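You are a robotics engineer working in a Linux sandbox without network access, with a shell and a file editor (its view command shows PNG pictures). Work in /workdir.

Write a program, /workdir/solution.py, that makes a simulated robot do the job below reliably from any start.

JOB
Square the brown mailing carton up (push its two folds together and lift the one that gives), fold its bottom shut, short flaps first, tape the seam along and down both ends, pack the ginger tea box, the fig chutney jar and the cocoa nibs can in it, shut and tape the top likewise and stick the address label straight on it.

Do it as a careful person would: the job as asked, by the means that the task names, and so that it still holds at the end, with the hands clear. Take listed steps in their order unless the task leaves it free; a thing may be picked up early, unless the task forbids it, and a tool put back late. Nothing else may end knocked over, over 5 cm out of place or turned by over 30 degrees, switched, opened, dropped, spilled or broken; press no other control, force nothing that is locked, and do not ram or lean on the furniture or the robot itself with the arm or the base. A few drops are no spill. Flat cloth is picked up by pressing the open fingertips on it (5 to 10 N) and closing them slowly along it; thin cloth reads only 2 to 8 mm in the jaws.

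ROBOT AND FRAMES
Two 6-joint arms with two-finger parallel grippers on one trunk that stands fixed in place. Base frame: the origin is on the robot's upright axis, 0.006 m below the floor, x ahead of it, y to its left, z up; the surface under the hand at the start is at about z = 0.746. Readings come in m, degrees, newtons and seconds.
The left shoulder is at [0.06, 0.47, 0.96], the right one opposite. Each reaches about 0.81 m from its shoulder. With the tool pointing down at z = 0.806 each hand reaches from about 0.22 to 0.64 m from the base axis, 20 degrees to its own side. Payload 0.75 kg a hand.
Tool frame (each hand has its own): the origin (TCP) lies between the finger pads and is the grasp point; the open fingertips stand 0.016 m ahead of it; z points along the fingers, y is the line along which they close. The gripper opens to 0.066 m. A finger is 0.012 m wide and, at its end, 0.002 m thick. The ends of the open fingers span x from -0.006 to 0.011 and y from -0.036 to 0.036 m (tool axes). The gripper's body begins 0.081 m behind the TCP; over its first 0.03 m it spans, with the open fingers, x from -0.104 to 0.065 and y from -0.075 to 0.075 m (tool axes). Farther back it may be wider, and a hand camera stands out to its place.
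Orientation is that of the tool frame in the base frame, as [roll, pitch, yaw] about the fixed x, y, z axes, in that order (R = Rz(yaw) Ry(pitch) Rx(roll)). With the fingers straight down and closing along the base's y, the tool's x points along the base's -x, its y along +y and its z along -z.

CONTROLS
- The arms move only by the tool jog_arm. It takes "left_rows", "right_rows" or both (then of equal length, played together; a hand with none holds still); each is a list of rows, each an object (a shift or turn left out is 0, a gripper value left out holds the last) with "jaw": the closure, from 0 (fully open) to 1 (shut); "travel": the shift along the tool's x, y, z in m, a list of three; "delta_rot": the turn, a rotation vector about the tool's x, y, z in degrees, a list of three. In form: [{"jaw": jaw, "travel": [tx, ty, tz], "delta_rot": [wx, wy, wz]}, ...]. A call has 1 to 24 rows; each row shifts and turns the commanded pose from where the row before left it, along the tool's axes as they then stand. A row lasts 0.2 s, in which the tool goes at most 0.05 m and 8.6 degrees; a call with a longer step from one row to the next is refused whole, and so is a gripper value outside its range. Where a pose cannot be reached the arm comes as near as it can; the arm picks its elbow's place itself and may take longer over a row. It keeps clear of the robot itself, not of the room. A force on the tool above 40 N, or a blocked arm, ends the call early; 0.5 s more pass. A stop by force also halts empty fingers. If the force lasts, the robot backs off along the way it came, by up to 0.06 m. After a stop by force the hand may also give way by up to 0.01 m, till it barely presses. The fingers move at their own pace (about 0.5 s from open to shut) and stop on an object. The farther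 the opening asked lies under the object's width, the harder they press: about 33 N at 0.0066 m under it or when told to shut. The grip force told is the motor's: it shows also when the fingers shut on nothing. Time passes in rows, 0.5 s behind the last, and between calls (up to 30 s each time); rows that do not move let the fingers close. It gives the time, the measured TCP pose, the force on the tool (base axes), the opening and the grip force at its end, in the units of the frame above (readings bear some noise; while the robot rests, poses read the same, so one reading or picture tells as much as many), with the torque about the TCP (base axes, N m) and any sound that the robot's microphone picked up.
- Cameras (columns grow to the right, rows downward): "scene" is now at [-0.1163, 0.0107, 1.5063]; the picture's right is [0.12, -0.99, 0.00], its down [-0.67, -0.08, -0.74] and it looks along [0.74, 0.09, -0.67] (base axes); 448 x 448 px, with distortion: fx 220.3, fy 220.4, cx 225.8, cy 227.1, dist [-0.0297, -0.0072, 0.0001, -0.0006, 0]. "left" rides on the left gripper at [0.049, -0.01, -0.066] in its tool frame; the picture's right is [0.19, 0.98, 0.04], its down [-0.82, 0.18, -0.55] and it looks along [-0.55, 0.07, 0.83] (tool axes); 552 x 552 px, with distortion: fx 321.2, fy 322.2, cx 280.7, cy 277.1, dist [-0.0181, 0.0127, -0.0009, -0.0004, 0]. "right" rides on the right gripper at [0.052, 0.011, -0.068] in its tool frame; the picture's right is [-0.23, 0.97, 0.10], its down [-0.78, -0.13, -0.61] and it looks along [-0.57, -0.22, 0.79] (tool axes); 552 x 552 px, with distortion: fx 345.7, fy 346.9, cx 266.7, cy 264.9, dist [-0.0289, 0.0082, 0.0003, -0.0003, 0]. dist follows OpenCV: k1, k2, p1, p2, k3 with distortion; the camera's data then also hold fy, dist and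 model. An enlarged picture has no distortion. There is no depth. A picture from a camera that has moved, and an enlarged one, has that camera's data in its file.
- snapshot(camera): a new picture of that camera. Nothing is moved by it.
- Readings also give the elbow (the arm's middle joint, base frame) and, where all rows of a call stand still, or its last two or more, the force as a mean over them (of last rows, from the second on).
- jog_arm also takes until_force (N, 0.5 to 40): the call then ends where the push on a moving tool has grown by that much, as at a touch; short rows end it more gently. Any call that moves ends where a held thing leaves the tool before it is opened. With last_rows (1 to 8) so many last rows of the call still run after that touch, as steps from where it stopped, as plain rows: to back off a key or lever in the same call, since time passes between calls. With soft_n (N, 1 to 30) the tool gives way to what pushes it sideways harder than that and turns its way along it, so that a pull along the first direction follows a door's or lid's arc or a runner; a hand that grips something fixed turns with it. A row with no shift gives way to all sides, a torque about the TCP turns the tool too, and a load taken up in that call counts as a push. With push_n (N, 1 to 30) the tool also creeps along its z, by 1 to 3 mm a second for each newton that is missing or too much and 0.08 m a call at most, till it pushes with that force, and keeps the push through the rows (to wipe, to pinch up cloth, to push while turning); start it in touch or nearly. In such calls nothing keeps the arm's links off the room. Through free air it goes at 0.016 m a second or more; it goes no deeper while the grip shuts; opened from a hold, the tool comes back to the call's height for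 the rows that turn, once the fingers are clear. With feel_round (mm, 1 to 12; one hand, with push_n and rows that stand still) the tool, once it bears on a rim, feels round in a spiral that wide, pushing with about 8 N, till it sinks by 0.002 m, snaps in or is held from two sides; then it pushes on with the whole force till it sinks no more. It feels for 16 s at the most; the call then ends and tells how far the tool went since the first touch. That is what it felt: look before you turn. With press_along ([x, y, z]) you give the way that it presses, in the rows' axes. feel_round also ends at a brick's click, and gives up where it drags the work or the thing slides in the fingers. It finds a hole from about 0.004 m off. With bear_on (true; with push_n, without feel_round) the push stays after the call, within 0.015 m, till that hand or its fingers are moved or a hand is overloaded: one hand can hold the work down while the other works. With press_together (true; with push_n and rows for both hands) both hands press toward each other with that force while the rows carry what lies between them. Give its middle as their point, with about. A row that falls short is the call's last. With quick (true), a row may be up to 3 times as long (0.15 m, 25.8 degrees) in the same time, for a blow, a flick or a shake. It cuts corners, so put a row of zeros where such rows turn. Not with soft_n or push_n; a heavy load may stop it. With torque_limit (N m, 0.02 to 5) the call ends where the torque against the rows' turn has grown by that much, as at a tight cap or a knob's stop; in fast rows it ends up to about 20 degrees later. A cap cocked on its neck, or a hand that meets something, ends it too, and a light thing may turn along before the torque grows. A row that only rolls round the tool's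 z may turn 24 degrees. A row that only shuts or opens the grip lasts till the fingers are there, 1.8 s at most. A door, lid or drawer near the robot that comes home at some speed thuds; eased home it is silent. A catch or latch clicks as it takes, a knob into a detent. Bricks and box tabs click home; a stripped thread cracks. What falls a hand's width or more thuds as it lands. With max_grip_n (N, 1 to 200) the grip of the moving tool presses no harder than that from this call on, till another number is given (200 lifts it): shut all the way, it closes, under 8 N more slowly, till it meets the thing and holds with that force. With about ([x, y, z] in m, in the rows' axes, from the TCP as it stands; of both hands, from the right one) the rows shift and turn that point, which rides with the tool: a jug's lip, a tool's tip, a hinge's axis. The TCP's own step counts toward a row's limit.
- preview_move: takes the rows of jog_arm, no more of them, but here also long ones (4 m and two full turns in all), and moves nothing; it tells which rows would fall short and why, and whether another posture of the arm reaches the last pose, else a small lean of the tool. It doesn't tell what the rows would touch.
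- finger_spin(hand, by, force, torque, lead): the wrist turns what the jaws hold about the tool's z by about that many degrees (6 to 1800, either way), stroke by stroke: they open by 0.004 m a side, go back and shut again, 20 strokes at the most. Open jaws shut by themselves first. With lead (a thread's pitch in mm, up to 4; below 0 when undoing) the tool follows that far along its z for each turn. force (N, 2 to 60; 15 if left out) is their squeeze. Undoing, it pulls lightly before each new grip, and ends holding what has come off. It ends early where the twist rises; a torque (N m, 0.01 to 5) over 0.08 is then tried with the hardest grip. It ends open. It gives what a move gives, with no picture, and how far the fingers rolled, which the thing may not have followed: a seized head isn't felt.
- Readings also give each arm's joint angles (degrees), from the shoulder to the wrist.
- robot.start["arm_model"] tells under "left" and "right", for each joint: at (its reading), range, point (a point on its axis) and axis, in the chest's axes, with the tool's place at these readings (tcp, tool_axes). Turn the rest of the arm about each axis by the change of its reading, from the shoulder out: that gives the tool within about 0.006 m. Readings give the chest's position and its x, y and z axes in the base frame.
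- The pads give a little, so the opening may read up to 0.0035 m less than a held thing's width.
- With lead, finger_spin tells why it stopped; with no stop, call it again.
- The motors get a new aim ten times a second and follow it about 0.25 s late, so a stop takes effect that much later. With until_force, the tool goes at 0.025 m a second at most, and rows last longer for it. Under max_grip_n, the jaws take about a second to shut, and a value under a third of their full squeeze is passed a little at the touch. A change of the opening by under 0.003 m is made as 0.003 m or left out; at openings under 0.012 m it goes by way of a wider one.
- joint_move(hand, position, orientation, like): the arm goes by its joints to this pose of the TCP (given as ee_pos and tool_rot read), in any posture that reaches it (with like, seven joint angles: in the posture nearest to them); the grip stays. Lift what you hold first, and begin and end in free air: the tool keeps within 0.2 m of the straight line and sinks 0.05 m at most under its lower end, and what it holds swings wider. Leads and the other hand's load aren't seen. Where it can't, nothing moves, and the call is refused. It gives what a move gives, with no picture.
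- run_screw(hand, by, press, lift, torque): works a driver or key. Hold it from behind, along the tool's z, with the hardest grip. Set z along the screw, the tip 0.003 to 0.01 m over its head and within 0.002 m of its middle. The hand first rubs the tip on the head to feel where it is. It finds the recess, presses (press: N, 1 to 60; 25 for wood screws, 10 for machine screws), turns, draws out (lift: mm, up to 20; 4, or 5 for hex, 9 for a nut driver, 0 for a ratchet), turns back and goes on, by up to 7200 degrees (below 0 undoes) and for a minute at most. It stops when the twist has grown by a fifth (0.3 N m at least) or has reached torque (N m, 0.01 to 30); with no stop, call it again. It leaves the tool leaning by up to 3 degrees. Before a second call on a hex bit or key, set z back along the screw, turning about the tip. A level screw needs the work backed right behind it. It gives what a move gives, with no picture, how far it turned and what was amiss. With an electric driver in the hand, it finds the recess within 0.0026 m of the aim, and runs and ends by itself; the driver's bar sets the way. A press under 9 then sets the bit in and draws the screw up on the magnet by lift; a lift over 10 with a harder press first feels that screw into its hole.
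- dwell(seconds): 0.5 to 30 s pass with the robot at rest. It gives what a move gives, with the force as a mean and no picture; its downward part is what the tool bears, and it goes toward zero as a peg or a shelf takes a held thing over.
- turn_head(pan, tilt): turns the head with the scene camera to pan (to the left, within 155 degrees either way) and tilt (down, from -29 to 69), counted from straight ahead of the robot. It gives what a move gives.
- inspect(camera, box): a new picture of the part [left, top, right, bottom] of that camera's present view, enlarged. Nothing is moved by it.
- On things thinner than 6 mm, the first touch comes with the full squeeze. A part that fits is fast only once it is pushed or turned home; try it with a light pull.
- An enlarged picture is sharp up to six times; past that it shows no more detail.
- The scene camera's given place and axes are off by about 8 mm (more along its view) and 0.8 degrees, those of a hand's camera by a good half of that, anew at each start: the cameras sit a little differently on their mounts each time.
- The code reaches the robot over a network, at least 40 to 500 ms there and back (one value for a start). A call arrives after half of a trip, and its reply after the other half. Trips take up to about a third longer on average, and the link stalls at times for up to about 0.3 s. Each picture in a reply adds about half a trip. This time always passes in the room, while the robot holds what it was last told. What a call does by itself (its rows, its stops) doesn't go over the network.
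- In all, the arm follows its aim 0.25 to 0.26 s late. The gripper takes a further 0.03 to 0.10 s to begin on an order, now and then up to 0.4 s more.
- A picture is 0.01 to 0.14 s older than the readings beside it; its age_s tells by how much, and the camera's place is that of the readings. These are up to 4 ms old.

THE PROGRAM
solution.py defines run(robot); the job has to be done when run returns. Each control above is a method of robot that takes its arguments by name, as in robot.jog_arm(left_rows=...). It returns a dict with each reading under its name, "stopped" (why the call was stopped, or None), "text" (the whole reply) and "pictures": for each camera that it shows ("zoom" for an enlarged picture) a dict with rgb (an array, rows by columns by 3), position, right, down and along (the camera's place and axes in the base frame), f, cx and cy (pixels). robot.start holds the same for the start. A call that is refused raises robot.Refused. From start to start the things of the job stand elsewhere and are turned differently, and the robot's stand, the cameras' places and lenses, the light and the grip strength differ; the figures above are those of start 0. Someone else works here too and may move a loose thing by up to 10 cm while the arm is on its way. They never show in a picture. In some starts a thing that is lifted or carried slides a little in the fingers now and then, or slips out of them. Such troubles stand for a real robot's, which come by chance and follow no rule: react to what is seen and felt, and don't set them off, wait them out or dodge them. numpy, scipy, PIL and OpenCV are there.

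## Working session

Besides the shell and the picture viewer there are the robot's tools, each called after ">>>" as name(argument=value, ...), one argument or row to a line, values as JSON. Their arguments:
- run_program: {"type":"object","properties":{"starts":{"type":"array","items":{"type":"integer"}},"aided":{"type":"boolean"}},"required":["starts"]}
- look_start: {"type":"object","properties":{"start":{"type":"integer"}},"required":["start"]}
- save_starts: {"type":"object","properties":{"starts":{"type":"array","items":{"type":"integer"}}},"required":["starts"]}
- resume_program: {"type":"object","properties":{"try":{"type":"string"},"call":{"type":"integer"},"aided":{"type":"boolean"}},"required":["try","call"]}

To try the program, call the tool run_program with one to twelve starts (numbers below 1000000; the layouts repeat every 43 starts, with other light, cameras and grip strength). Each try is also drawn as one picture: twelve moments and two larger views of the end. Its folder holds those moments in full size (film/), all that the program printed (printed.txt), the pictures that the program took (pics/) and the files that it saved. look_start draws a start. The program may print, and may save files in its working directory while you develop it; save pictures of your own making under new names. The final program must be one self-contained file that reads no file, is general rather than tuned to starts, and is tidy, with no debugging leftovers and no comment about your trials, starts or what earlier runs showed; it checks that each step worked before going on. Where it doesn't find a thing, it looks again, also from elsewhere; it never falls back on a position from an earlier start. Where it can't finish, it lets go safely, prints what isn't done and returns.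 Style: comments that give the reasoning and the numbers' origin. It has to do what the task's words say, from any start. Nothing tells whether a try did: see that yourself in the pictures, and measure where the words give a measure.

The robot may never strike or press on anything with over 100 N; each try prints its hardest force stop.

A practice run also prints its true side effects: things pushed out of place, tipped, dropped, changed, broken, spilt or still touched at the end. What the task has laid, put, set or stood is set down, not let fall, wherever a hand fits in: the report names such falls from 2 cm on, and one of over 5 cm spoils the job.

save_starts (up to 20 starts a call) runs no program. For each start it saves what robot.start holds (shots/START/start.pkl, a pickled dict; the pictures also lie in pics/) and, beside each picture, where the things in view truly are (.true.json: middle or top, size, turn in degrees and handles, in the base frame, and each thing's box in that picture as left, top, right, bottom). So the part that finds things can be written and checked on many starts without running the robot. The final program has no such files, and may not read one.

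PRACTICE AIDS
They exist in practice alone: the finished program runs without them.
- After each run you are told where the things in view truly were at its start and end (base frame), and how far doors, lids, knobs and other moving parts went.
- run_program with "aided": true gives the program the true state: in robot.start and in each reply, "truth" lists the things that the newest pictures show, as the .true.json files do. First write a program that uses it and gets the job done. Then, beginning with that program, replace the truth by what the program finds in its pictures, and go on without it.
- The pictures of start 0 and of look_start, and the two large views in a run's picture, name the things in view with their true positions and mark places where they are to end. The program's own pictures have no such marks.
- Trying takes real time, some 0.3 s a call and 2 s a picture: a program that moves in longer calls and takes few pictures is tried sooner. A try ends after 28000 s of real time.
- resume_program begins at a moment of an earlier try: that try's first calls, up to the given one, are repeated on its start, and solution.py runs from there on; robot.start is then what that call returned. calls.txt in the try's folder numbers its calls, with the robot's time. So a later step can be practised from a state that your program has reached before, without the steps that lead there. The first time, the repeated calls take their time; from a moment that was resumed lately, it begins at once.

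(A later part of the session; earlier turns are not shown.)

View /tmp/m.jpg

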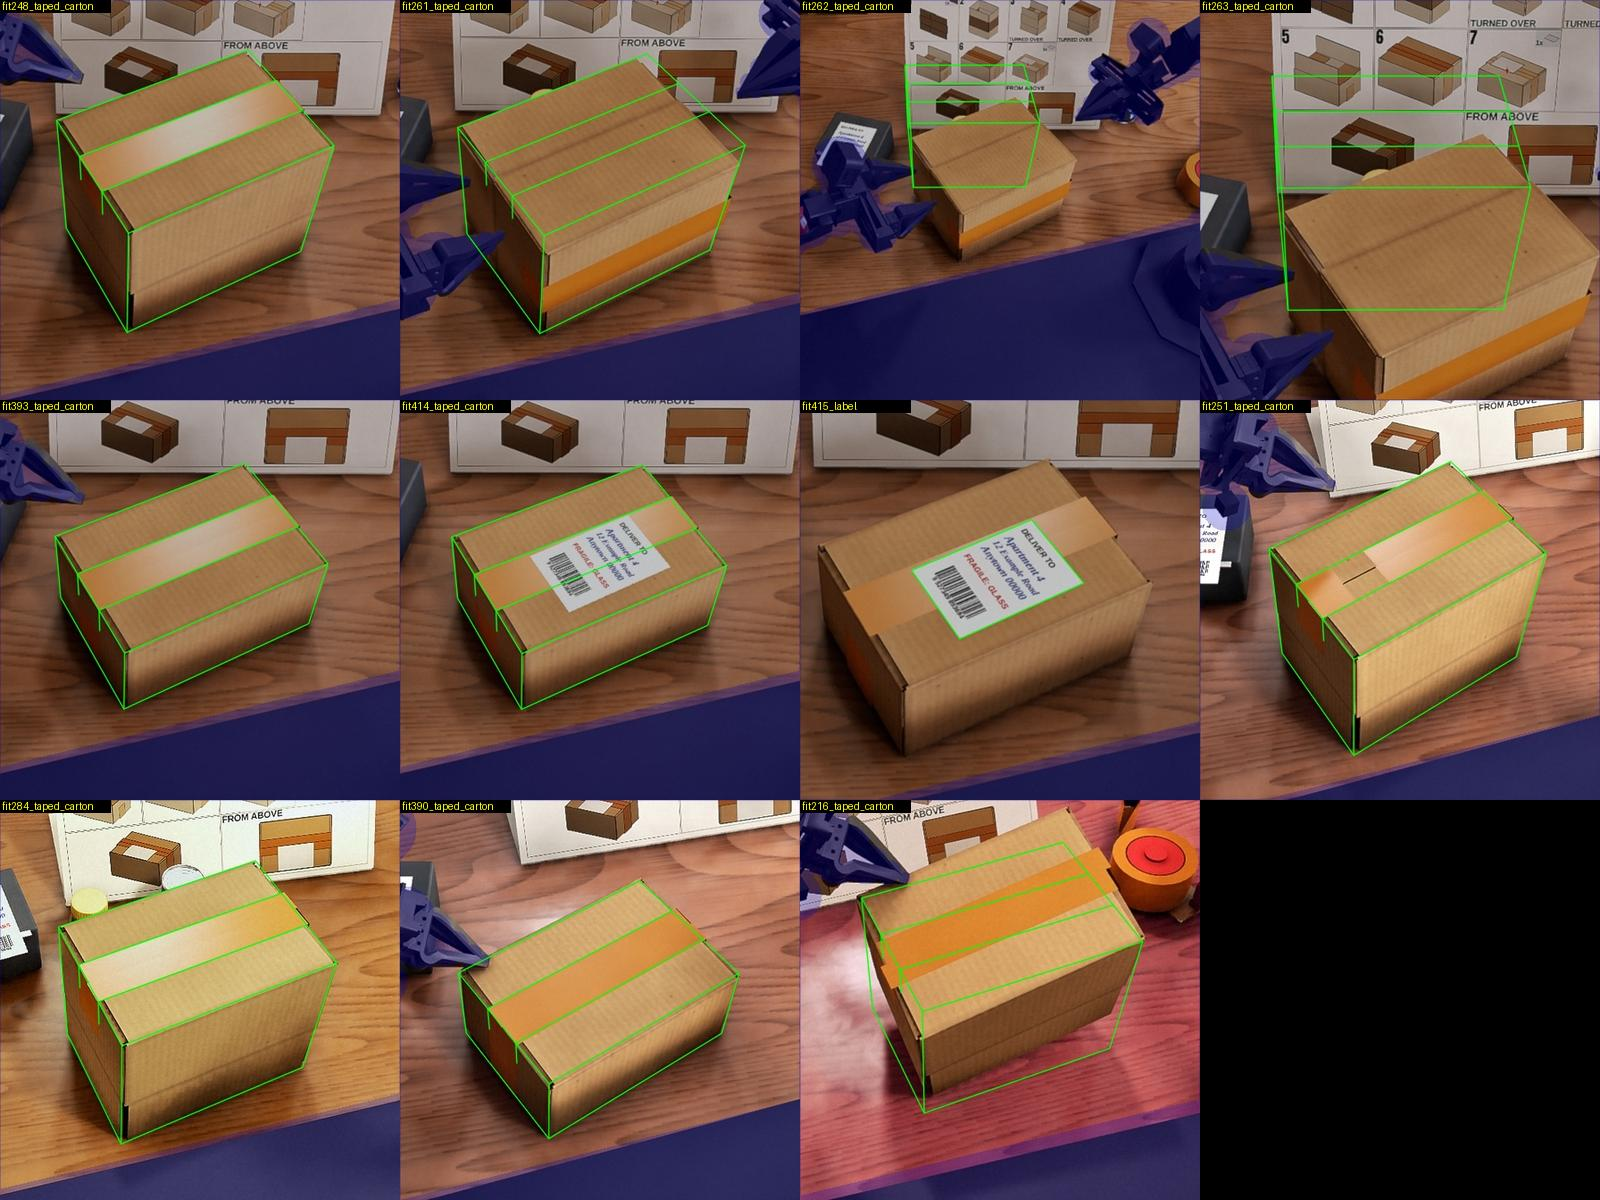

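```bash
cd /workdir && wc -l src/*.py && cat src/7_ways.py
```

```text
   144 src/1_geometry.py
   322 src/2_arms.py
   167 src/3_pictures.py
   193 src/4_things.py
   118 src/5_calibration.py
   176 src/6_scene.py
   267 src/7_ways.py
   151 src/8_plan.py
   436 src/9_job.py
  1974 total
# ------------------------------------------------------------ the hands' poses for each step
# In the carton's frame unless said otherwise. A pair of poses or ways is [left, right].

OUTSIDE = END + CARD


def touching(point, R, part=TIP, push=ZERO):
    """The hand's pose with `part` of it at `point`."""
    return Pose(point - R @ part, R, np.asarray(push, float))


def above(pose, height):
    return pose.shifted(Z * height)


def raising(angle, force=0, gap=0):
    """Both hands at the carton's two folds, with its short walls raised to `angle`.

    The left fold has the long wall under it: there steep fingers are a stop, borne down on the
    table so that they cannot ride over it, and later lean back from the wall that comes up. The
    right fold, with the short wall under it, is the one that gives; it is pushed along that wall.
    """
    along, force = vec(cos(angle), 0, sin(angle)), force * ramp(angle, (10, 30, 102, 120), (1, .4, .35, 0))
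    tilt = ramp(angle, (45, 85), (25, 53))
    # Past 125 degrees the right hand only sinks, and the carton slides under it.
    fold = vec(END + WIDTH * max(0, cos(125) - cos(angle)), 0, CARD) + (WIDTH + gap) * along
    return [touching((-END - gap, 0, .012 * sin(tilt)), tool(0, tilt), TOE, force * max(.3, cos(angle)) * (X - Z) - 2 * Z),
            touching(fold, tool(180, ramp(angle, (15, 50, 70), (46, 30, 20))), TOE,
                     -force * along - Z * (2 + force / 3) * (angle <= FLAT))]


def opening():
    """The main poses of each hand in squaring up; the left one's last two take it away."""
    left, right = zip(raising(FLAT, gap=.01), *map(raising, (10, 45, 70, 102.5)))
    return [[above(left[0], .08), *left, left[-1].shifted((-.03, 0, .02)), left[-1].shifted((-.06, 0, .12))],
            [above(right[0], .08), *right, raising(134)[1]]]


def rolling(start, end, angle):
    """Each hand's ways to carry the carton between them, as in a lathe, and roll it by `angle`
    about the x axis of the frames `start` and `end`. The shut right fingertips are only a pivot;
    the open left ones turn it. Fingertips slide on the walls when over 15 degrees off square."""
    def way(side, R, turning):
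        def hand(axis, share, gap=0, load=0):
            return axis @ touching(side * (OUTSIDE + gap) * X, turn('x', turning * (share - .5)) @ R, TOE,
                                   (0 if gap else -side * CLASP, 0, load))

        return [hand(above(start, .09), 0, .03), hand(start, 0, .02), hand(start, 0),
                *[hand(axis, share, load=weight) for axis, share in zip(high[0].toward(high[1], shares), shares)],
                hand(end, 1), hand(end, 1, .02), hand(above(end, .09), 1, .03)]

    # The flaps' corners swing 0.147 m out from the carton's middle. Unless it is rolled, it slides.
    lift, weight = (.055, 1.5) if angle else (0, 0)
    high = [Pose((*axis.p[:2], max(start.p[2], end.p[2]) + lift), axis.R) for axis in (start, end)]
    shares = np.linspace(0, 1, 7)
    # Till it is taped, the left fingertips keep it square; for that they must not lie along its creases.
    middles = (0, 25, 45, -10) if angle < 0 else (0, -25, 25, -45, 45)
    return [[way(-1, turn('x', middle) @ tool(0, 80), angle) for middle in middles],
            [way(1, turn('x', middle) @ tool(180, 78), 0) for middle in (0, -30, 30)]]


# The push between the hands, and where the axis of each roll passes through the carton before and
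# after it: from lying onto its top flaps, from there onto its side again, and on onto its bottom.
CLASP = 8
HIGH_AXIS, FAR_AXIS = Pose((0, 0, SIDE + .028)), Pose((0, .026, TUBE))
STAND_UP, LAY_DOWN = (HIGH_AXIS, FAR_AXIS, -90), (FAR_AXIS, HIGH_AXIS, 90)
SET_UPRIGHT = Pose((0, .018, SIDE + .002)), Pose((0, 0, WALL / 2 + .021)), 90
ON_ITS_SIDE = Pose((0, -.025, 0))

# While folding, the left hand leans in from the left with its jaws one above the other, and the
# right one comes from above with its jaws along x; the bulky sides point away from the robot.
FOLDERS = [tool(yaw, tilt, -90) for yaw, tilt in ((0, 48), (0, 57), (-15, 55), (0, 40))]
WEDGE, BACKING_JAWS = tool(90, 0), .048


def on_flap(crease, inward, angle, radii, off):
    """A point `off` outside a flap that is folded by `angle`, and the flap's outward normal."""
    normal = Z * sin(angle) - inward * cos(angle)
    return crease + (Z * cos(angle) + inward * sin(angle)) * ramp(angle, (0, 45, 90), radii) + normal * off, normal


def short_flap(rim, side, R, angle, gap=0):
    """One fingertip of the open left (-1) or right (1) hand on the short flap of its side."""
    y, radii = (.02, (.05, .046, .04)) if side < 0 else (.038, (.06, .062, .066))
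    point, normal = on_flap((side * END, y, rim), -side * X, angle, radii, CARD + gap)
    return touching(point, R, TIP - Y * WIDE / 2, -normal * (0 if gap else 1.8))


def wedging(rim, depth, push=ZERO):
    """The open right hand with one fingertip at the edge of each folded short flap."""
    return touching((0, .038, rim - depth), WEDGE, push=push)


def long_flap(rim, side, R, angle, gap=0):
    """The shut left fingertips on the near (-1) or the far (1) long flap."""
    point, normal = on_flap((-.055, side * SIDE, rim + CARD), -side * Y, angle,
                            (.057, .055, .05), CARD + gap + ramp(angle, (0, 25), (.006, 0)))
    corner = min(normal @ R @ vec(x, y, 0) for x in (-.006, .006) for y in (-.002, .002))
    return touching(point - normal * corner, R, push=-normal * (0 if gap else 4))


def backing(rim, angle, gap=0):
    """One right fingertip on the near flap. The other ends up 0.02 m lower, before the near wall,
    and backs that wall once the jaws have closed to BACKING_JAWS."""
    point, normal = on_flap((-.025, -SIDE, rim + CARD), Y, angle, [.052] * 3, CARD + .002 + gap)
    return touching(point, turn('x', 20) @ tool(0, -12), TOE + Y * WIDE / 2, -normal * (0 if gap else 4))


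def sweeping(flap, *which, start=-3, count=19):
    """From above, down behind a flap that stands at the angle `start`, and over with it."""
    behind = flap(*which, start, .014)
    return [above(behind, .04), behind, *[flap(*which, angle) for angle in np.linspace(start, 90, count)]]


def closing(flap, *which):
    """The same for a long flap that has been folded, and has sprung back by about half."""
    return sweeping(flap, *which, start=35, count=7)


def folding(rim):
    """In their main poses, the ways of the left hand and of the right one for the short flaps and
    the near one, and then of each for the far flap."""
    sweep = functools.partial(sweeping, count=3)
    return [[sweep(short_flap, rim, -1, R) + sweep(long_flap, rim, -1, R) for R in FOLDERS],
            [sweep(short_flap, rim, 1, WEDGE)],
            [sweep(long_flap, rim, 1, R) for R in FOLDERS], [closing(backing, rim)]]


def holding(point, start, force, angles):
    """Ways for the left hand to come down on a point of the carton's top."""
    return [[touching(point + off, tool(*hand), HEEL, -Z * push) for off, push in ((start, 0), (.012 * Z, 0), (ZERO, force))]
            for hand in angles]


def straddling(rim):
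    """An open fingertip on each long flap, leaning away from the tape gun."""
    return holding(vec(-.06, 0, rim + 2 * CARD), Z * .09, 12, ((0, 60), (-15, 60), (0, 48), (-25, 55), (15, 60)))


def cornering(rim):
    """Shut fingertips on the far edge, beside the tape gun's path. The nearer they are to the
    middle, the less the carton swivels about them."""
    return [holding(vec(x, .061, rim + 2 * CARD), (-.015, 0, .04), 15, [(-31, 66, -61)])[0]
            for x in (-.045, -.06, -.075, -.09)]


def gun_grasp(lean):
    """The hand on the gun's handle, in the gun's frame, leaning back from the roll of tape."""
    return Pose(HANDLE, tool(0, lean))


# The hand leans back as far as the robot's body lets it. When lifted, the gun sags in the fingers
# till its handle meets the hand, at a lean of 36 degrees.
LEANS = 30, 15, 0, -10, -20
SAG = 36
SAGGED = gun_grasp(SAG).shifted((-.006, 0, -.004))
GUN_BALLS = np.array([(x, HANDLE[1], -.004, .022) for x in (-.14, -.11, -.08)] + [
    (*ROLL + .025 * heading(angle), .034) for angle in range(0, 360, 60)] + [(.11, -.03, 0, .03), (*ROLLER, .028)])


def gun_ways():
    """In its frame, ways down to where the gun lies. It turns about its nose there, by as much as it sags."""
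    def hand(lean, share):
        lifted = max(lean, 0)
        gun = nose @ Pose(R=turn('y', share * (SAG - lifted))) @ nose.inverse()
        return Pose(gun @ HANDLE, gun_grasp(lean + share * (lifted - lean)).R)

    nose = Pose((ROLLER[0], 0, -GUN_HALF))
    return [[above(hand(lean, 1), .06), *[hand(lean, share) for share in np.linspace(1, 0, 4)]] for lean in LEANS]


def carried(balls, grasp):
    return np.column_stack([grasp.inverse() @ balls[:, :3], balls[:, 3]])


def taping(rim, grasp, flattest=42):
    """The gun's runs, by name. Each entry gives the roller's x and height over the top, the
    handle's slope (90 is upright, less leans ahead and stretches the arm) and the push along x and z."""
    wall, top = OUTSIDE + ROLLER_RADIUS - .003, ROLLER_RADIUS - .003
    seam = [(x, top, ramp(x, (-.1, .03, .1), (58, 76, 80)), -1, -3) for x in np.linspace(.07, -.105, 6)]
    # The roller may trail by 20 mm, as arm and fingers give. So it goes well past each edge before
    # it turns, or it would be jammed against the face that it is leaving.
    runs = {'near': [(wall + .04, .03, 74, 0, 0)],
            'right end': [(wall + .025, -.058, 80, 0, 0), (wall, -.058, 80, -3, 0), (wall, -.042, 80, -3, 0)],
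            'right edge': [(wall, -.002, 80, -3, 2), (wall, top + .007, 80, -2, 1), (END - .005, top, 80, -1, -3)],
            'right seam': seam[:2], 'left seam': seam[2:],
            'left edge': [(-OUTSIDE, top, 56, -1, -3), (-wall - .02, top + .003, 53, 0, 0), (-wall - .02, -.016, 47, 0, 0)],
            'left wall': [(-wall, -.019, 44, 2.7, 0), (-wall + .002, -.028, 43, 2.7, 0)],
            'left end': [(-wall + .002, -.052, 42, 2.7, 0)],
            # The blade meets the card at a slope of about 60.
            'cut': [(-wall + .002, -.054, 64, 3, 0)],
            'away': [(-wall - .04, -.052, 60, 0, 0), (-wall - .04, .05, 70, 0, 0), (.1, .05, 76, 0, 0)]}

    def hand(x, z, slope, along, up):
        # The push on the left wall twists the gun by 4 degrees and takes it 6 mm off the seam.
        aside = along > 0
        return touching((x, .006 * aside, rim + 2 * CARD + z),
                        turn('z', -4 * aside) @ turn('y', max(slope, flattest)) @ turn('x', 90) @ grasp.R,
                        grasp.inverse() @ ROLLER, (along, 0, up))

    return {name: [hand(*entry) for entry in run] for name, run in runs.items()}


# How far the fingertips reach over the label's edge, and how wide they open for that.
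LABEL_GRIP, LABEL_JAWS = .014, .03
LABEL_BALLS = np.array([(0, 0, .055, .04), (0, 0, .09, .04)])
# As on the leaflet: lengthwise on the top, towards one long side.
LABEL_PLACE = Pose((0, -.02, UPRIGHT + 2 * CARD))
# How the hand may hold it: the jaws one above the other, and the fingers along it or at an angle.
PINCHES = [turn('x', angle) @ turn('z', spin) for angle in (0, 15, -15, 30, 40) for spin in (-90, 90)]


def peeling(pinch):
    """In the feeder's frame: ways to the label's free edge, and away with it."""
    return [[touching((0, LABEL_EDGE + y, FEEDER_TOP + z), tool(90, tilt) @ pinch) for y, z in (
        (-.025, .05), (-.012, .004), (LABEL_GRIP, 0), (-.01, .015), (-.03, .04), (-.04, .1))] for tilt in (70, 60)]


def labelling(pinch):
    """The label droops so that its free end hangs 0.055 m under the fingertips and 0.083 m ahead.
    That end is put down first; then the hand sinks in an arc about it."""
    return LABEL_PLACE @ [touching((LABEL_LENGTH / 2 - back, 0, z), tool(0, tilt) @ pinch) for back, z, tilt in (
        (.083, .11, 70), (.083, .055, 70), (.094, .03, 67), (.099, .007, 64), (.135, .025, 64), (.17, .08, 64))]


def dabbing(x, height=0):
    """Both right fingertips on the label, side by side across it."""
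    return LABEL_PLACE @ touching((x, 0, height), tool(180, 15), TOE, ZERO if height else -6 * Z)


# Where each article stands in the carton, the hand's tilt, and how far off the middle and how deep
# under the top it grips. The hand is as wide as the carton, so it enters slantwise; this keeps it
# 5 mm or more from the flaps and the goods. The lowest article is where the right flap dips in.
# The jar is held by its lid, as fingertips slip off its sloping shoulder.
PACKING = {'ginger tea box': SimpleNamespace(x=.031, y=.021, yaw=77, tilt=26, along=.012, depth=.012),
           'cocoa nibs can': SimpleNamespace(x=-.044, y=.023, yaw=127, tilt=19, along=0, depth=.012),
           'fig chutney jar': SimpleNamespace(x=-.029, y=-.041, yaw=-102, tilt=22, along=0, depth=.002)}


def goods_grasps(thing, tilt, along=0):
    """In the article's frame: the jaws across its width. Close by the robot's plate the hand may
    also have to lean sideways; the jaws then tip the box into line."""
    grasps = [Pose(Z * (thing.seen.height - PACKING[thing.name].depth) + heading(yaw) * along, tool(yaw, tilt))
              for yaw in range(0, 360, 180 if thing.turned else 30)]
    return grasps + [Pose(grasp.p, turn('x', lean) @ grasp.R) for lean in (10, -10, 20, -20) for grasp in grasps if thing.turned]


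def as_held(thing, grasp):
    """The grasp once the article is lifted, with its frame turned so that the hand points along x."""
    if thing.turned:
        grasp = Pose(grasp.p, turn('x', -atan2(grasp.R[1, 2], -grasp.R[2, 2])) @ grasp.R)
    return Pose(R=turn('z', atan2(grasp.R[0, 1], grasp.R[1, 1]))) @ grasp


def packing_grasps(thing):
    return goods_grasps(thing, PACKING[thing.name].tilt, PACKING[thing.name].along)


def descents(grasps):
    return [[above(grasp @ Pose(-.05 * Z), .06), above(grasp, .06), grasp] for grasp in grasps]


def packing(name, grasp):
    """Past the flaps' edges in the middle of the opening, and then aside and down to its place."""
    place = PACKING[name]
    return [standing((place.x * share, place.y * share, z), place.yaw) @ grasp
            for share, z in ((.3, .205), (.3, .16), (1, .115), (1, 2 * CARD))]
```

```bash
cd /workdir && sed -n 1,330p src/9_job.py
```

```text
# ----------------------------------------------------------------------------------- the job

class Job:
    """The steps. Each checks what it has done, and can be begun again after a Trouble."""

    def __init__(self, robot):
        self.rig = Rig(robot)
        self.scene = Scene(self.rig)
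        self.left, self.right = self.rig.arms
        self.work = None        # the spot where the carton is to stand
        self.squeeze = 12       # the force on its folds
        self.gun_home = None    # where the tape gun belongs
        self.grasp = SAGGED     # the hand's pose in the gun's frame
        self.way_back = None    # down to where the thing in the hand came from

    def stages(self):
        return [('find the things', self.scene.survey),
                ('square the carton up', self.square_up), ('stand it up', self.stand_up),
                ('fold the bottom shut', self.fold), ('tape the bottom', self.tape),
                ('lay the carton down', self.lay_down), ('set it upright', self.set_upright),
                *[(f'pack the {name}', self.pack) for name in PACKING],
                ('fold the top shut', self.fold), ('tape the top', self.tape), ('stick the label on', self.label)]

    def persist(self, step, tries=3):
        for _ in range(tries - 1):
            try:
                return step()
            except Trouble as trouble:
                print(f'Trying again, as {trouble}.')
                self.let_go()
        return step()

    def let_go(self):
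        """Backs the hands off, puts what they hold back where it came from, and parks them."""
        for arm in self.rig.arms[::-1]:
            with contextlib.suppress(Trouble):
                self.rig.go(arm, arm.pose, above(arm.pose @ Pose(-.02 * Z), .04), step=.01)
                self.rig.anchor(arm)
                for _ in range(5):
                    if arm.clearance(arm.q, self.scene.blocks())[0] < .01:
                        self.rig.go(arm, above(arm.aim @ Pose(-.008 * Z), .02), step=.01)
        for arm in self.rig.arms:
            with contextlib.suppress(Trouble):
                if len(arm.load) and arm.width > .003:
                    self.put_down(arm, *self.way_back)
                arm.hold()
                self.scene.park(arm)

    def enter(self, arm, ways, width=None, touched=(), enough=AMPLE):
        """Chooses one of the ways, which may touch the things `touched`, and goes to its start."""
        choice = arm.choose(ways, BODY + self.scene.blocks(*touched), enough=enough, width=width)
        if choice.margin < -.004:
            raise Trouble(f'the {arm.side} hand has no room or no reach for its way')
        self.scene.travel(arm, choice.path[0], width)
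        return choice.way

    def enter_carton(self, arm, ways, width=None, enough=AMPLE):
        return self.enter(arm, self.scene.carton.pose @ ways, width, [self.scene.carton], enough)

    def hover(self, arm, thing, ways):
        """Goes to the start of one of the ways (in a thing's frame) and has another look, as someone
        may have moved the thing meanwhile. Gives the way that it has chosen."""
        for _ in range(4):
            planned = thing.pose
            way = self.enter(arm, planned @ ways, WIDE, [thing], .01)
            self.scene.find(thing, arm)
            if apart(planned, thing.pose) < .015:
                return planned.inverse() @ way
        raise Trouble(f'the {thing.name} does not stay in one place')

    def pick(self, arm, good, grasps):
        way = self.hover(arm, good, descents(grasps))
        grasp, way, half = as_held(good, way[-1]), good.pose @ way, good.blocks()[0][1]
        self.rig.go(arm, *way[1:], step=.012)
        self.grip(arm, good, good.seen.width, 12)
        balls = np.array([(x, 0, z, half[1]) for x in (half[1] - half[0], half[0] - half[1]) for z in (.02, .04)])
        arm.hold(carried(balls, grasp), 1)
        self.way_back = good, [way]
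        self.rig.go(arm, *way[1::-1], step=.015)
        return grasp

    def grip(self, arm, thing, width, force):
        self.rig.jaws(arm, 0, force)
        if not .7 * width < arm.width < 1.2 * width:
            self.rig.jaws(arm, WIDE)
            raise Trouble(f'the jaws did not close on the {thing.name}')

    def put_down(self, arm, thing, ways, gap=.03, into=None):
        """Sets what the hand holds down along one of the ways, with a light push so that it does
        not fall, opens by `gap` and comes back. Gives the hand's pose down there."""
        way = self.enter(arm, ways, touched=[thing, into], enough=.008)
        self.rig.go(arm, *way[1:-1], way[-1].shifted(ZERO, -Z * (1 + arm.weight)), step=.009)
        if arm.width < .01:
            raise Trouble(f'the {thing.name} has slipped out of the hand')
        self.rig.jaws(arm, arm.width + gap)
        arm.hold()
        self.rig.go(arm, above(way[-1], .02), *[pose for pose in way[::-1] if pose.p[2] > way[-1].p[2] + .05], step=.015)
        return way[-1]

    def bring(self, good, keep_clear=NOTHING):
        """Takes an article to a free place outside the balls `keep_clear`."""
        def ways(grasp):
            return [place @ descents([grasp])[0] for place in places]

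        # The jaws span the box one way only, so whatever stands at its sides has to go first.
        sides = np.array([(*good.pose @ vec(0, y, .05), .016) for y in (-.036, .036)])
        for other in self.scene.goods:
            if good.turned and other is not good and in_way(other, sides):
                self.bring(other, np.vstack([keep_clear, sides]))
        places = places_for(self.scene, good, keep_clear, self.work.pose)
        blocks, plans = BODY + self.scene.blocks(good), []
        for arm, tilt in itertools.product(self.rig.arms, (0, 18, 32)):
            grasps = goods_grasps(good, tilt)
            pick = arm.choose(good.pose @ descents(grasps), blocks, width=WIDE, enough=.01)
            if pick.margin > 0:
                options = ways(as_held(good, good.pose.inverse() @ pick.way[-1]))
                put = arm.choose(options, blocks, enough=.008, width=WIDE)
                plans.append((min(pick.margin, put.margin, .008) - 1e-5 * options.index(put.way), arm, grasps))
        if not plans:
            raise Trouble(f'no hand can take the {good.name}')
        _, arm, grasps = max(plans, key=lambda plan: plan[0])
        self.scene.park(self.rig.other(arm))
        grasp = self.pick(arm, good, grasps)
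        good.seen.pose = self.put_down(arm, good, ways(grasp)) @ grasp.inverse()
        self.scene.find(good, arm)

    def clear(self, balls):
        """Moves the loose things that are among the balls."""
        scene = self.scene
        if in_way(scene.gun, balls):
            place = place_for_gun(scene, balls)
            self.take_gun()
            self.lay_gun(place)
        for good in sorted(scene.goods, key=lambda good: -good.pose.p[1]):
            if in_way(good, balls):
                self.bring(good, balls)

    def drag(self, goal, force):
        """Slides the flat carton, with a hand near each fold. If the left one does not reach it
        yet, the right one moves it by its middle."""
        scene, here = self.scene, self.scene.carton.pose
        ways = {self.left: dragging(.03 - END, ((0, 20), (20, 35))), self.right: dragging(.17)}
        if self.left.choose(here @ ways[self.left], BODY + scene.blocks(scene.carton), width=0).margin < 0:
            ways = {self.right: dragging(SIDE)}
        width = WIDE * (len(ways) == 1)
        hands = {arm: here.inverse() @ self.enter_carton(arm, options, width)[1] for arm, options in ways.items()}
        if self.unmoved():
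            self.rig.trace({arm: [here @ above(pose, .015), here @ pose] for arm, pose in hands.items()}, .012)
            pull = 3 * unit(goal.p - here.p) - force * Z
            self.rig.trace({arm: [(spot @ pose).shifted(ZERO, pull) for spot in here.toward(goal, (.1, .4, .7, 1))]
                            + [goal @ pose, goal @ above(pose, .09)] for arm, pose in hands.items()}, .012)
            scene.carton.seen.pose = goal
            scene.find(scene.carton)

    def unmoved(self):
        """Another look at the carton when the hands have come: someone may have moved it meanwhile."""
        before = self.scene.carton.seen
        if self.scene.spot(self.scene.carton) and apart(before.pose, self.scene.carton.pose) > .012:
            return False
        self.scene.carton.seen = before     # that view was the freer one
        return True

    def make_room(self):
        """Clears the way and slides the flat carton till it can be opened. Ends with the hands
        over its folds, and gives their ways."""
        scene = self.scene
        self.work = self.work or working_spot(scene)
        for force in (7, 8, 10, 12, 14, 14):
            spot = opening_spot(scene)
            self.clear(np.vstack([spot.balls, self.work.balls]))
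            if spot.pose is not scene.carton.pose:
                self.drag(spot.pose, force)
                continue
            ways = [self.enter_carton(arm, [way], WIDE) for arm, way in zip(self.rig.arms, opening())]
            if self.unmoved():
                return ways
        raise Trouble('the carton does not come to where it can be opened')

    def expect(self, state):
        """Checks that the carton has come into a new state."""
        scene = self.scene
        if not scene.spot(state):
            if scene.spot(scene.carton):
                raise Trouble('the carton has stayed as it was')
            scene.carton = state
            scene.find(state)
        scene.carton = state

    def lying(self, pose, near):
        return Thing('carton', lying_carton, lying_room, pose, 20, skew=(70, 105), near=(near, near))

    def standing(self, pose, rim, **folds):
        folds = folds or dict.fromkeys(('left', 'right', 'near', 'far'), (-15, 15))
        return Thing('carton', standing_carton, standing_room, pose, 20, rim=(rim, rim), skew=(72, 102), **folds)

    def square_up(self):
        rig, scene = self.rig, self.scene
        ways, force = self.make_room(), self.squeeze
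        self.squeeze += 4
        frame = scene.carton.pose
        rig.both(frame @ [raising(FLAT, gap=.008)], step=.01)
        frame = frame @ Pose(X * .004)
        rig.both(frame @ [raising(FLAT, 3), raising(FLAT, force)], step=.003)
        rig.both(frame @ [raising(angle, force) for angle in (3, 4, 5, 6, 8, 10)]
                 + frame @ [raising(angle, 12) for angle in np.linspace(12.5, 102.5, 37)])
        rig.go(self.left, *ways[0][-2:])
        rig.go(self.right, *[frame @ raising(angle, 12)[1] for angle in np.linspace(105, 134, 12)])
        rig.call('dwell', seconds=4)
        back = [frame @ raising(angle)[1].shifted(X * WIDTH * (cos(125) - cos(134))) for angle in range(125, 80, -5)]
        rig.go(self.right, *back, back[-1].shifted(frame.R @ (.05, 0, .06)))
        self.expect(self.lying(frame @ Pose(X * .015), -TUBE))

    def roll(self, roll, result):
        """Takes the carton between the hands, rolls it over and sets it down as the Thing `result`."""
        rig, scene = self.rig, self.scene
        before, after, angle = roll
        seen = scene.carton.seen
        lean = X * cos(seen.skew) * (before.p[2] if scene.carton.model is lying_carton else before.p[1])
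        ways = rolling(seen.pose @ before.shifted(lean), result.pose @ after, angle)
        pairs = [*zip(*[self.enter(*choice, [scene.carton]) for choice in zip(rig.arms, ways, (WIDE, 0))])]
        rig.both(pairs[1:2])
        rig.both(pairs[2:3], step=.005)
        rig.both(pairs[3:-3], step=.015)
        rig.both(pairs[-3:-1], step=.007)
        rig.both(pairs[-1:])
        self.expect(result)

    def stand_up(self):
        self.roll(STAND_UP, self.standing(self.work.pose, BOTTOM_UP))

    def lay_down(self):
        self.roll(LAY_DOWN, self.lying(self.work.pose @ ON_ITS_SIDE, -WALL / 2))

    def set_upright(self):
        self.roll(SET_UPRIGHT, self.standing(self.work.pose, UPRIGHT))

    def settle(self, slack=.03):
        """Slides the standing carton back to its spot if it has strayed, which also squares it."""
        seen = self.scene.carton.seen
        if apart(seen.pose, self.work.pose) > slack or abs(seen.skew - 90) > 6:
            result, axis = copy.deepcopy(self.scene.carton), Pose(Z * (seen.rim - .028))
            result.seen.pose = self.work.pose
            self.roll((axis, axis, 0), result)

    def see_flaps(self):
        scene = self.scene
        scene.carton = self.standing(scene.carton.pose, scene.carton.seen.rim, near=(-15, 90), far=(-15, 90))
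        scene.find(scene.carton)
        return scene.carton.seen

    def fold_three(self, frame, rim):
        """Both short flaps at once, so that their pushes cancel. The right hand then wedges them
        down while the left one folds the near flap, which locks them."""
        rig, left, right = self.rig, self.left, self.right
        folder, _ = (frame.R.T @ self.enter_carton(arm, ways, WIDE, .01)[0].R for arm, ways in zip(rig.arms, folding(rim)))
        rig.both(zip(*frame @ [sweeping(short_flap, rim, -1, folder), sweeping(short_flap, rim, 1, WEDGE)]))
        rig.go(right, *frame @ [wedging(rim, -.001, (-2, 0, -1.5)), wedging(rim, .016, -2.5 * Z)], step=.004)
        off = short_flap(rim, -1, folder, 60, .02)
        rig.go(left, *frame @ [short_flap(rim, -1, folder, 80), off], step=.01)
        rig.go(left, *frame @ [off.shifted((-.04, 0, .06)), *sweeping(long_flap, rim, -1, folder)], width=0)
        rig.jaws(right, .04)
        rig.go(right, *frame @ [wedging(rim, -.095), wedging(rim, -.11).shifted(.06 * X)])
        rig.go(left, *frame @ closing(long_flap, rim, -1, folder)[::-1])

    def fold_far_flap(self, frame, rim):
        """It takes some 5 N, more than friction holds the carton with, so the right hand backs it."""
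        rig, left, right = self.rig, self.left, self.right
        far, near = (self.enter_carton(*choice, .01) for choice in zip(rig.arms, folding(rim)[2:], (0, WIDE)))
        flap = long_flap, rim, 1, frame.R.T @ far[0].R
        rig.go(right, *near[1:])
        rig.jaws(right, BACKING_JAWS, 12)
        rig.go(left, *frame @ (sweeping(*flap) + closing(*flap)[::-1]))
        rig.go(left, left.aim.shifted(frame.R @ (-.08, 0, .02)))
        rig.jaws(right, WIDE)
        rig.go(right, *near[::-1], near[0].shifted(frame.R @ (.13, .04, .06)))

    def fold(self):
        self.see_flaps()
        self.settle()
        before = self.scene.carton.seen
        if before.near < 30:
            self.fold_three(before.pose, before.rim)
        self.fold_far_flap(before.pose, before.rim)
        # The far flap is seen edge on; it is folded if the carton has not given way instead.
        after = self.see_flaps()
        if after.near < 30 or apart(before.pose, after.pose) > .025:
            raise Trouble('the carton has slid away from under the fingers')

    def take_gun(self):
        gun, right = self.scene.gun, self.right
        way = self.hover(right, gun, gun_ways())
        way, self.gun_home = gun.pose @ way, self.gun_home or gun.pose
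        self.rig.go(right, above(way[-1], .04), way[-1], step=.012)
        # Under the full grip it would stop somewhere short of sagging all the way.
        self.grip(right, gun, .022, 16)
        self.hold_gun(SAGGED)
        self.way_back = gun, gun.pose @ gun_ways()
        self.rig.go(right, *way[-2::-1], step=.012)
        self.rig.jaws(right, 0)

    def lay_gun(self, place):
        self.put_down(self.right, self.scene.gun, place @ gun_ways(), WIDE)
        self.scene.gun.seen.pose = place
        self.scene.find(self.scene.gun, self.right)

    def hold_gun(self, grasp):
        self.grasp = grasp
        self.right.hold(carried(GUN_BALLS, grasp), 3.4, grasp.inverse() @ ROLL, grasp.inverse() @ ROLLER)

    def gauge_gun(self):
        """Measures how the gun sits in the jaws, holding it so that the camera looks across them."""
        scene, right = self.scene, self.right
        self.enter(right, [[standing((x, y, scene.table + z), yaw) @ Pose(R=turn('y', slope) @ turn('x', 90)) @ self.grasp]
                           for slope, yaw, z, y, x in lattice((112, 100), (-70, -85), (.3, .42), (-.5, -.42), (.4, .45))],
                   touched=[scene.gun])
        outline = Outline(held_gun, right.pose @ self.grasp.inverse() @ IN_JAWS, x=.03, y=.012, yaw=20, flex=6)
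        seen = outline.fit([scene.zoom(outline.extent)])
        if seen.quality > .4:
            self.hold_gun(IN_JAWS @ seen.pose.inverse() @ right.pose)

    def roll_tape(self, run, deeper, inward, sound='rip', anew=False):
        """Takes the gun through a run, `deeper` than planned. Tape sticks only where the roller
        bears on it, and is heard every 20 mm or so. If it is not, presses farther `inward`: at the
        run's end, which lays the slack tape too, or all `anew`. Gives how much deeper it had to go."""
        for _ in range(5):
            self.rig.sounds = ''
            self.rig.go(self.right, *self.scene.carton.pose @ Pose(deeper) @ run, step=.005)
            if sound in self.rig.sounds or 'snap' in self.rig.sounds:
                return deeper
            deeper, run = deeper + .0025 * inward, run if anew else run[-1:]
```

```bash
cd /workdir && sed -n 330,700p src/9_job.py
```

```text
            deeper, run = deeper + .0025 * inward, run if anew else run[-1:]
        raise Trouble('the tape does not stick')

    def lay_strip(self):
        rig, scene, left, right = self.rig, self.scene, self.left, self.right
        frame, rim = scene.carton.pose, scene.carton.seen.rim
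        rig.go(left, *self.enter_carton(left, straddling(rim), WIDE)[1:], step=.008)
        options = [taping(rim, self.grasp, flattest) for flattest in (42, 45, 48)]
        ways = [frame @ sum(runs.values(), []) for runs in options]
        runs = options[ways.index(self.enter(right, ways, touched=[scene.carton, scene.gun], enough=.003))]
        deeper = self.roll_tape(runs['right end'], ZERO, -X, anew=True)
        rig.go(right, *frame @ Pose(deeper) @ runs['right edge'], step=.005)
        deeper = ZERO
        for pose in runs['right seam']:
            deeper = self.roll_tape([pose], deeper, -Z)
        # The tape holds the flaps by now, so the left hand can get out of its path.
        rig.go(left, above(left.aim, .04).shifted(frame.R @ (-.04, 0, 0)))
        rig.go(left, *self.enter_carton(left, cornering(rim), 0, .006)[1:], step=.008)
        for pose in runs['left seam']:
            deeper = self.roll_tape([pose], deeper, -Z)
        rig.go(right, *frame @ runs['left edge'], step=.005)
        deeper = self.roll_tape(runs['left wall'], ZERO, X)
        deeper = self.roll_tape(runs['left end'], deeper, X)
        if not rig.sounds.endswith('snap'):
            self.roll_tape(runs['cut'], deeper, X, 'snap')
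        rig.go(right, *frame @ runs['away'], step=.012)
        rig.go(left, above(left.aim, .05))

    def tape(self):
        scene = self.scene
        rim = self.see_flaps().rim
        way = scene.carton.pose @ sum(taping(rim, SAGGED, 45).values(), [])
        self.settle(.03 if self.right.choose([way], BODY).margin > 0 else .008)
        self.take_gun()
        self.gauge_gun()
        self.lay_strip()
        scene.carton = Thing('carton', taped_carton, taped_room, scene.carton.pose, 20, rim=(rim, rim), skew=(82, 98))
        self.lay_gun(scene.gun.pose if scene.goods else self.gun_home)
        scene.find(scene.carton)

    def pack(self):
        scene, right = self.scene, self.right
        good = scene.goods[0]
        grasps = packing_grasps(good)
        if right.choose(good.pose @ descents(grasps), BODY + scene.blocks(good), width=WIDE).margin < .002:
            self.bring(good)
        scene.park(self.left)
        grasp = self.pick(right, good, grasps)
        self.put_down(right, good, [scene.carton.pose @ packing(good.name, grasp)], .008, scene.carton)
        scene.goods.remove(good)
        scene.find(scene.carton)

    def take_label(self):
        """Peels the label off and brings it over the carton. Gives the way to lay it."""
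        rig, scene, left = self.rig, self.scene, self.left

        def margin(pinch):
            return min(.008, *(left.choose(thing.pose @ ways, BODY + scene.blocks(thing), width=0).margin
                               for thing, ways in ((scene.feeder, peeling(pinch)), (scene.carton, [labelling(pinch)]))))

        scene.park(left)
        scene.find(scene.feeder)
        pinch = max(PINCHES, key=margin)
        way = self.enter(left, scene.feeder.pose @ peeling(pinch), LABEL_JAWS, [scene.feeder], .004)
        rig.go(left, *way[1:3], step=.006)
        rig.jaws(left, 0)
        rig.go(left, *way[3:], step=.005)
        left.hold(LABEL_BALLS)
        way = self.enter_carton(left, [labelling(pinch)])
        if self.label_at(scene.feeder.pose @ standing((0, LABEL_EDGE + LABEL_LENGTH / 2, FEEDER_TOP), 90)).quality > SURE:
            raise Trouble('the label has stayed on the feeder')
        return way

    def label_at(self, frame):
        return self.scene.look(Thing('label', label, None, frame, 20), frame, .03, 20)

    def label(self):
        rig, scene, left, right = self.rig, self.scene, self.left, self.right
        way, frame = self.take_label(), scene.carton.pose
        self.enter_carton(right, [[dabbing(.11, .09), dabbing(-.05)]], .045)
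        rig.go(left, *way[1:4], step=.004)
        rig.go(right, *frame @ [dabbing(.01, .03), dabbing(.01, .01), dabbing(.01)], step=.008)
        rig.go(left, above(way[3], .005), width=.014)
        left.hold()
        rig.go(left, *way[4:], step=.006)
        # Stroking would take the light carton along, so the label is dabbed down.
        rig.go(right, *frame @ [dabbing(x, height) for x in (.01, .03, .048, -.01, -.03, -.048) for height in (.01, 0, .01)],
               step=.008)
        for arm in (right, left):
            scene.park(arm)
        scene.find(scene.carton)
        seen = self.label_at(scene.carton.pose @ LABEL_PLACE)
        if seen.quality < SURE or abs(seen.pose.yaw - scene.carton.pose.yaw) > 6:
            raise Trouble('the label is not to be seen straight on the carton')


def run(robot):
    job = Job(robot)
    stages = job.stages()
    try:
        while stages:
            job.persist(stages[0][1])
            del stages[0]
        print('The carton is packed, taped and labelled.')
    except Trouble as trouble:
        job.let_go()
        print(f'Stopped, as {trouble}. Not done: {", ".join(name for name, _ in stages)}.')
```

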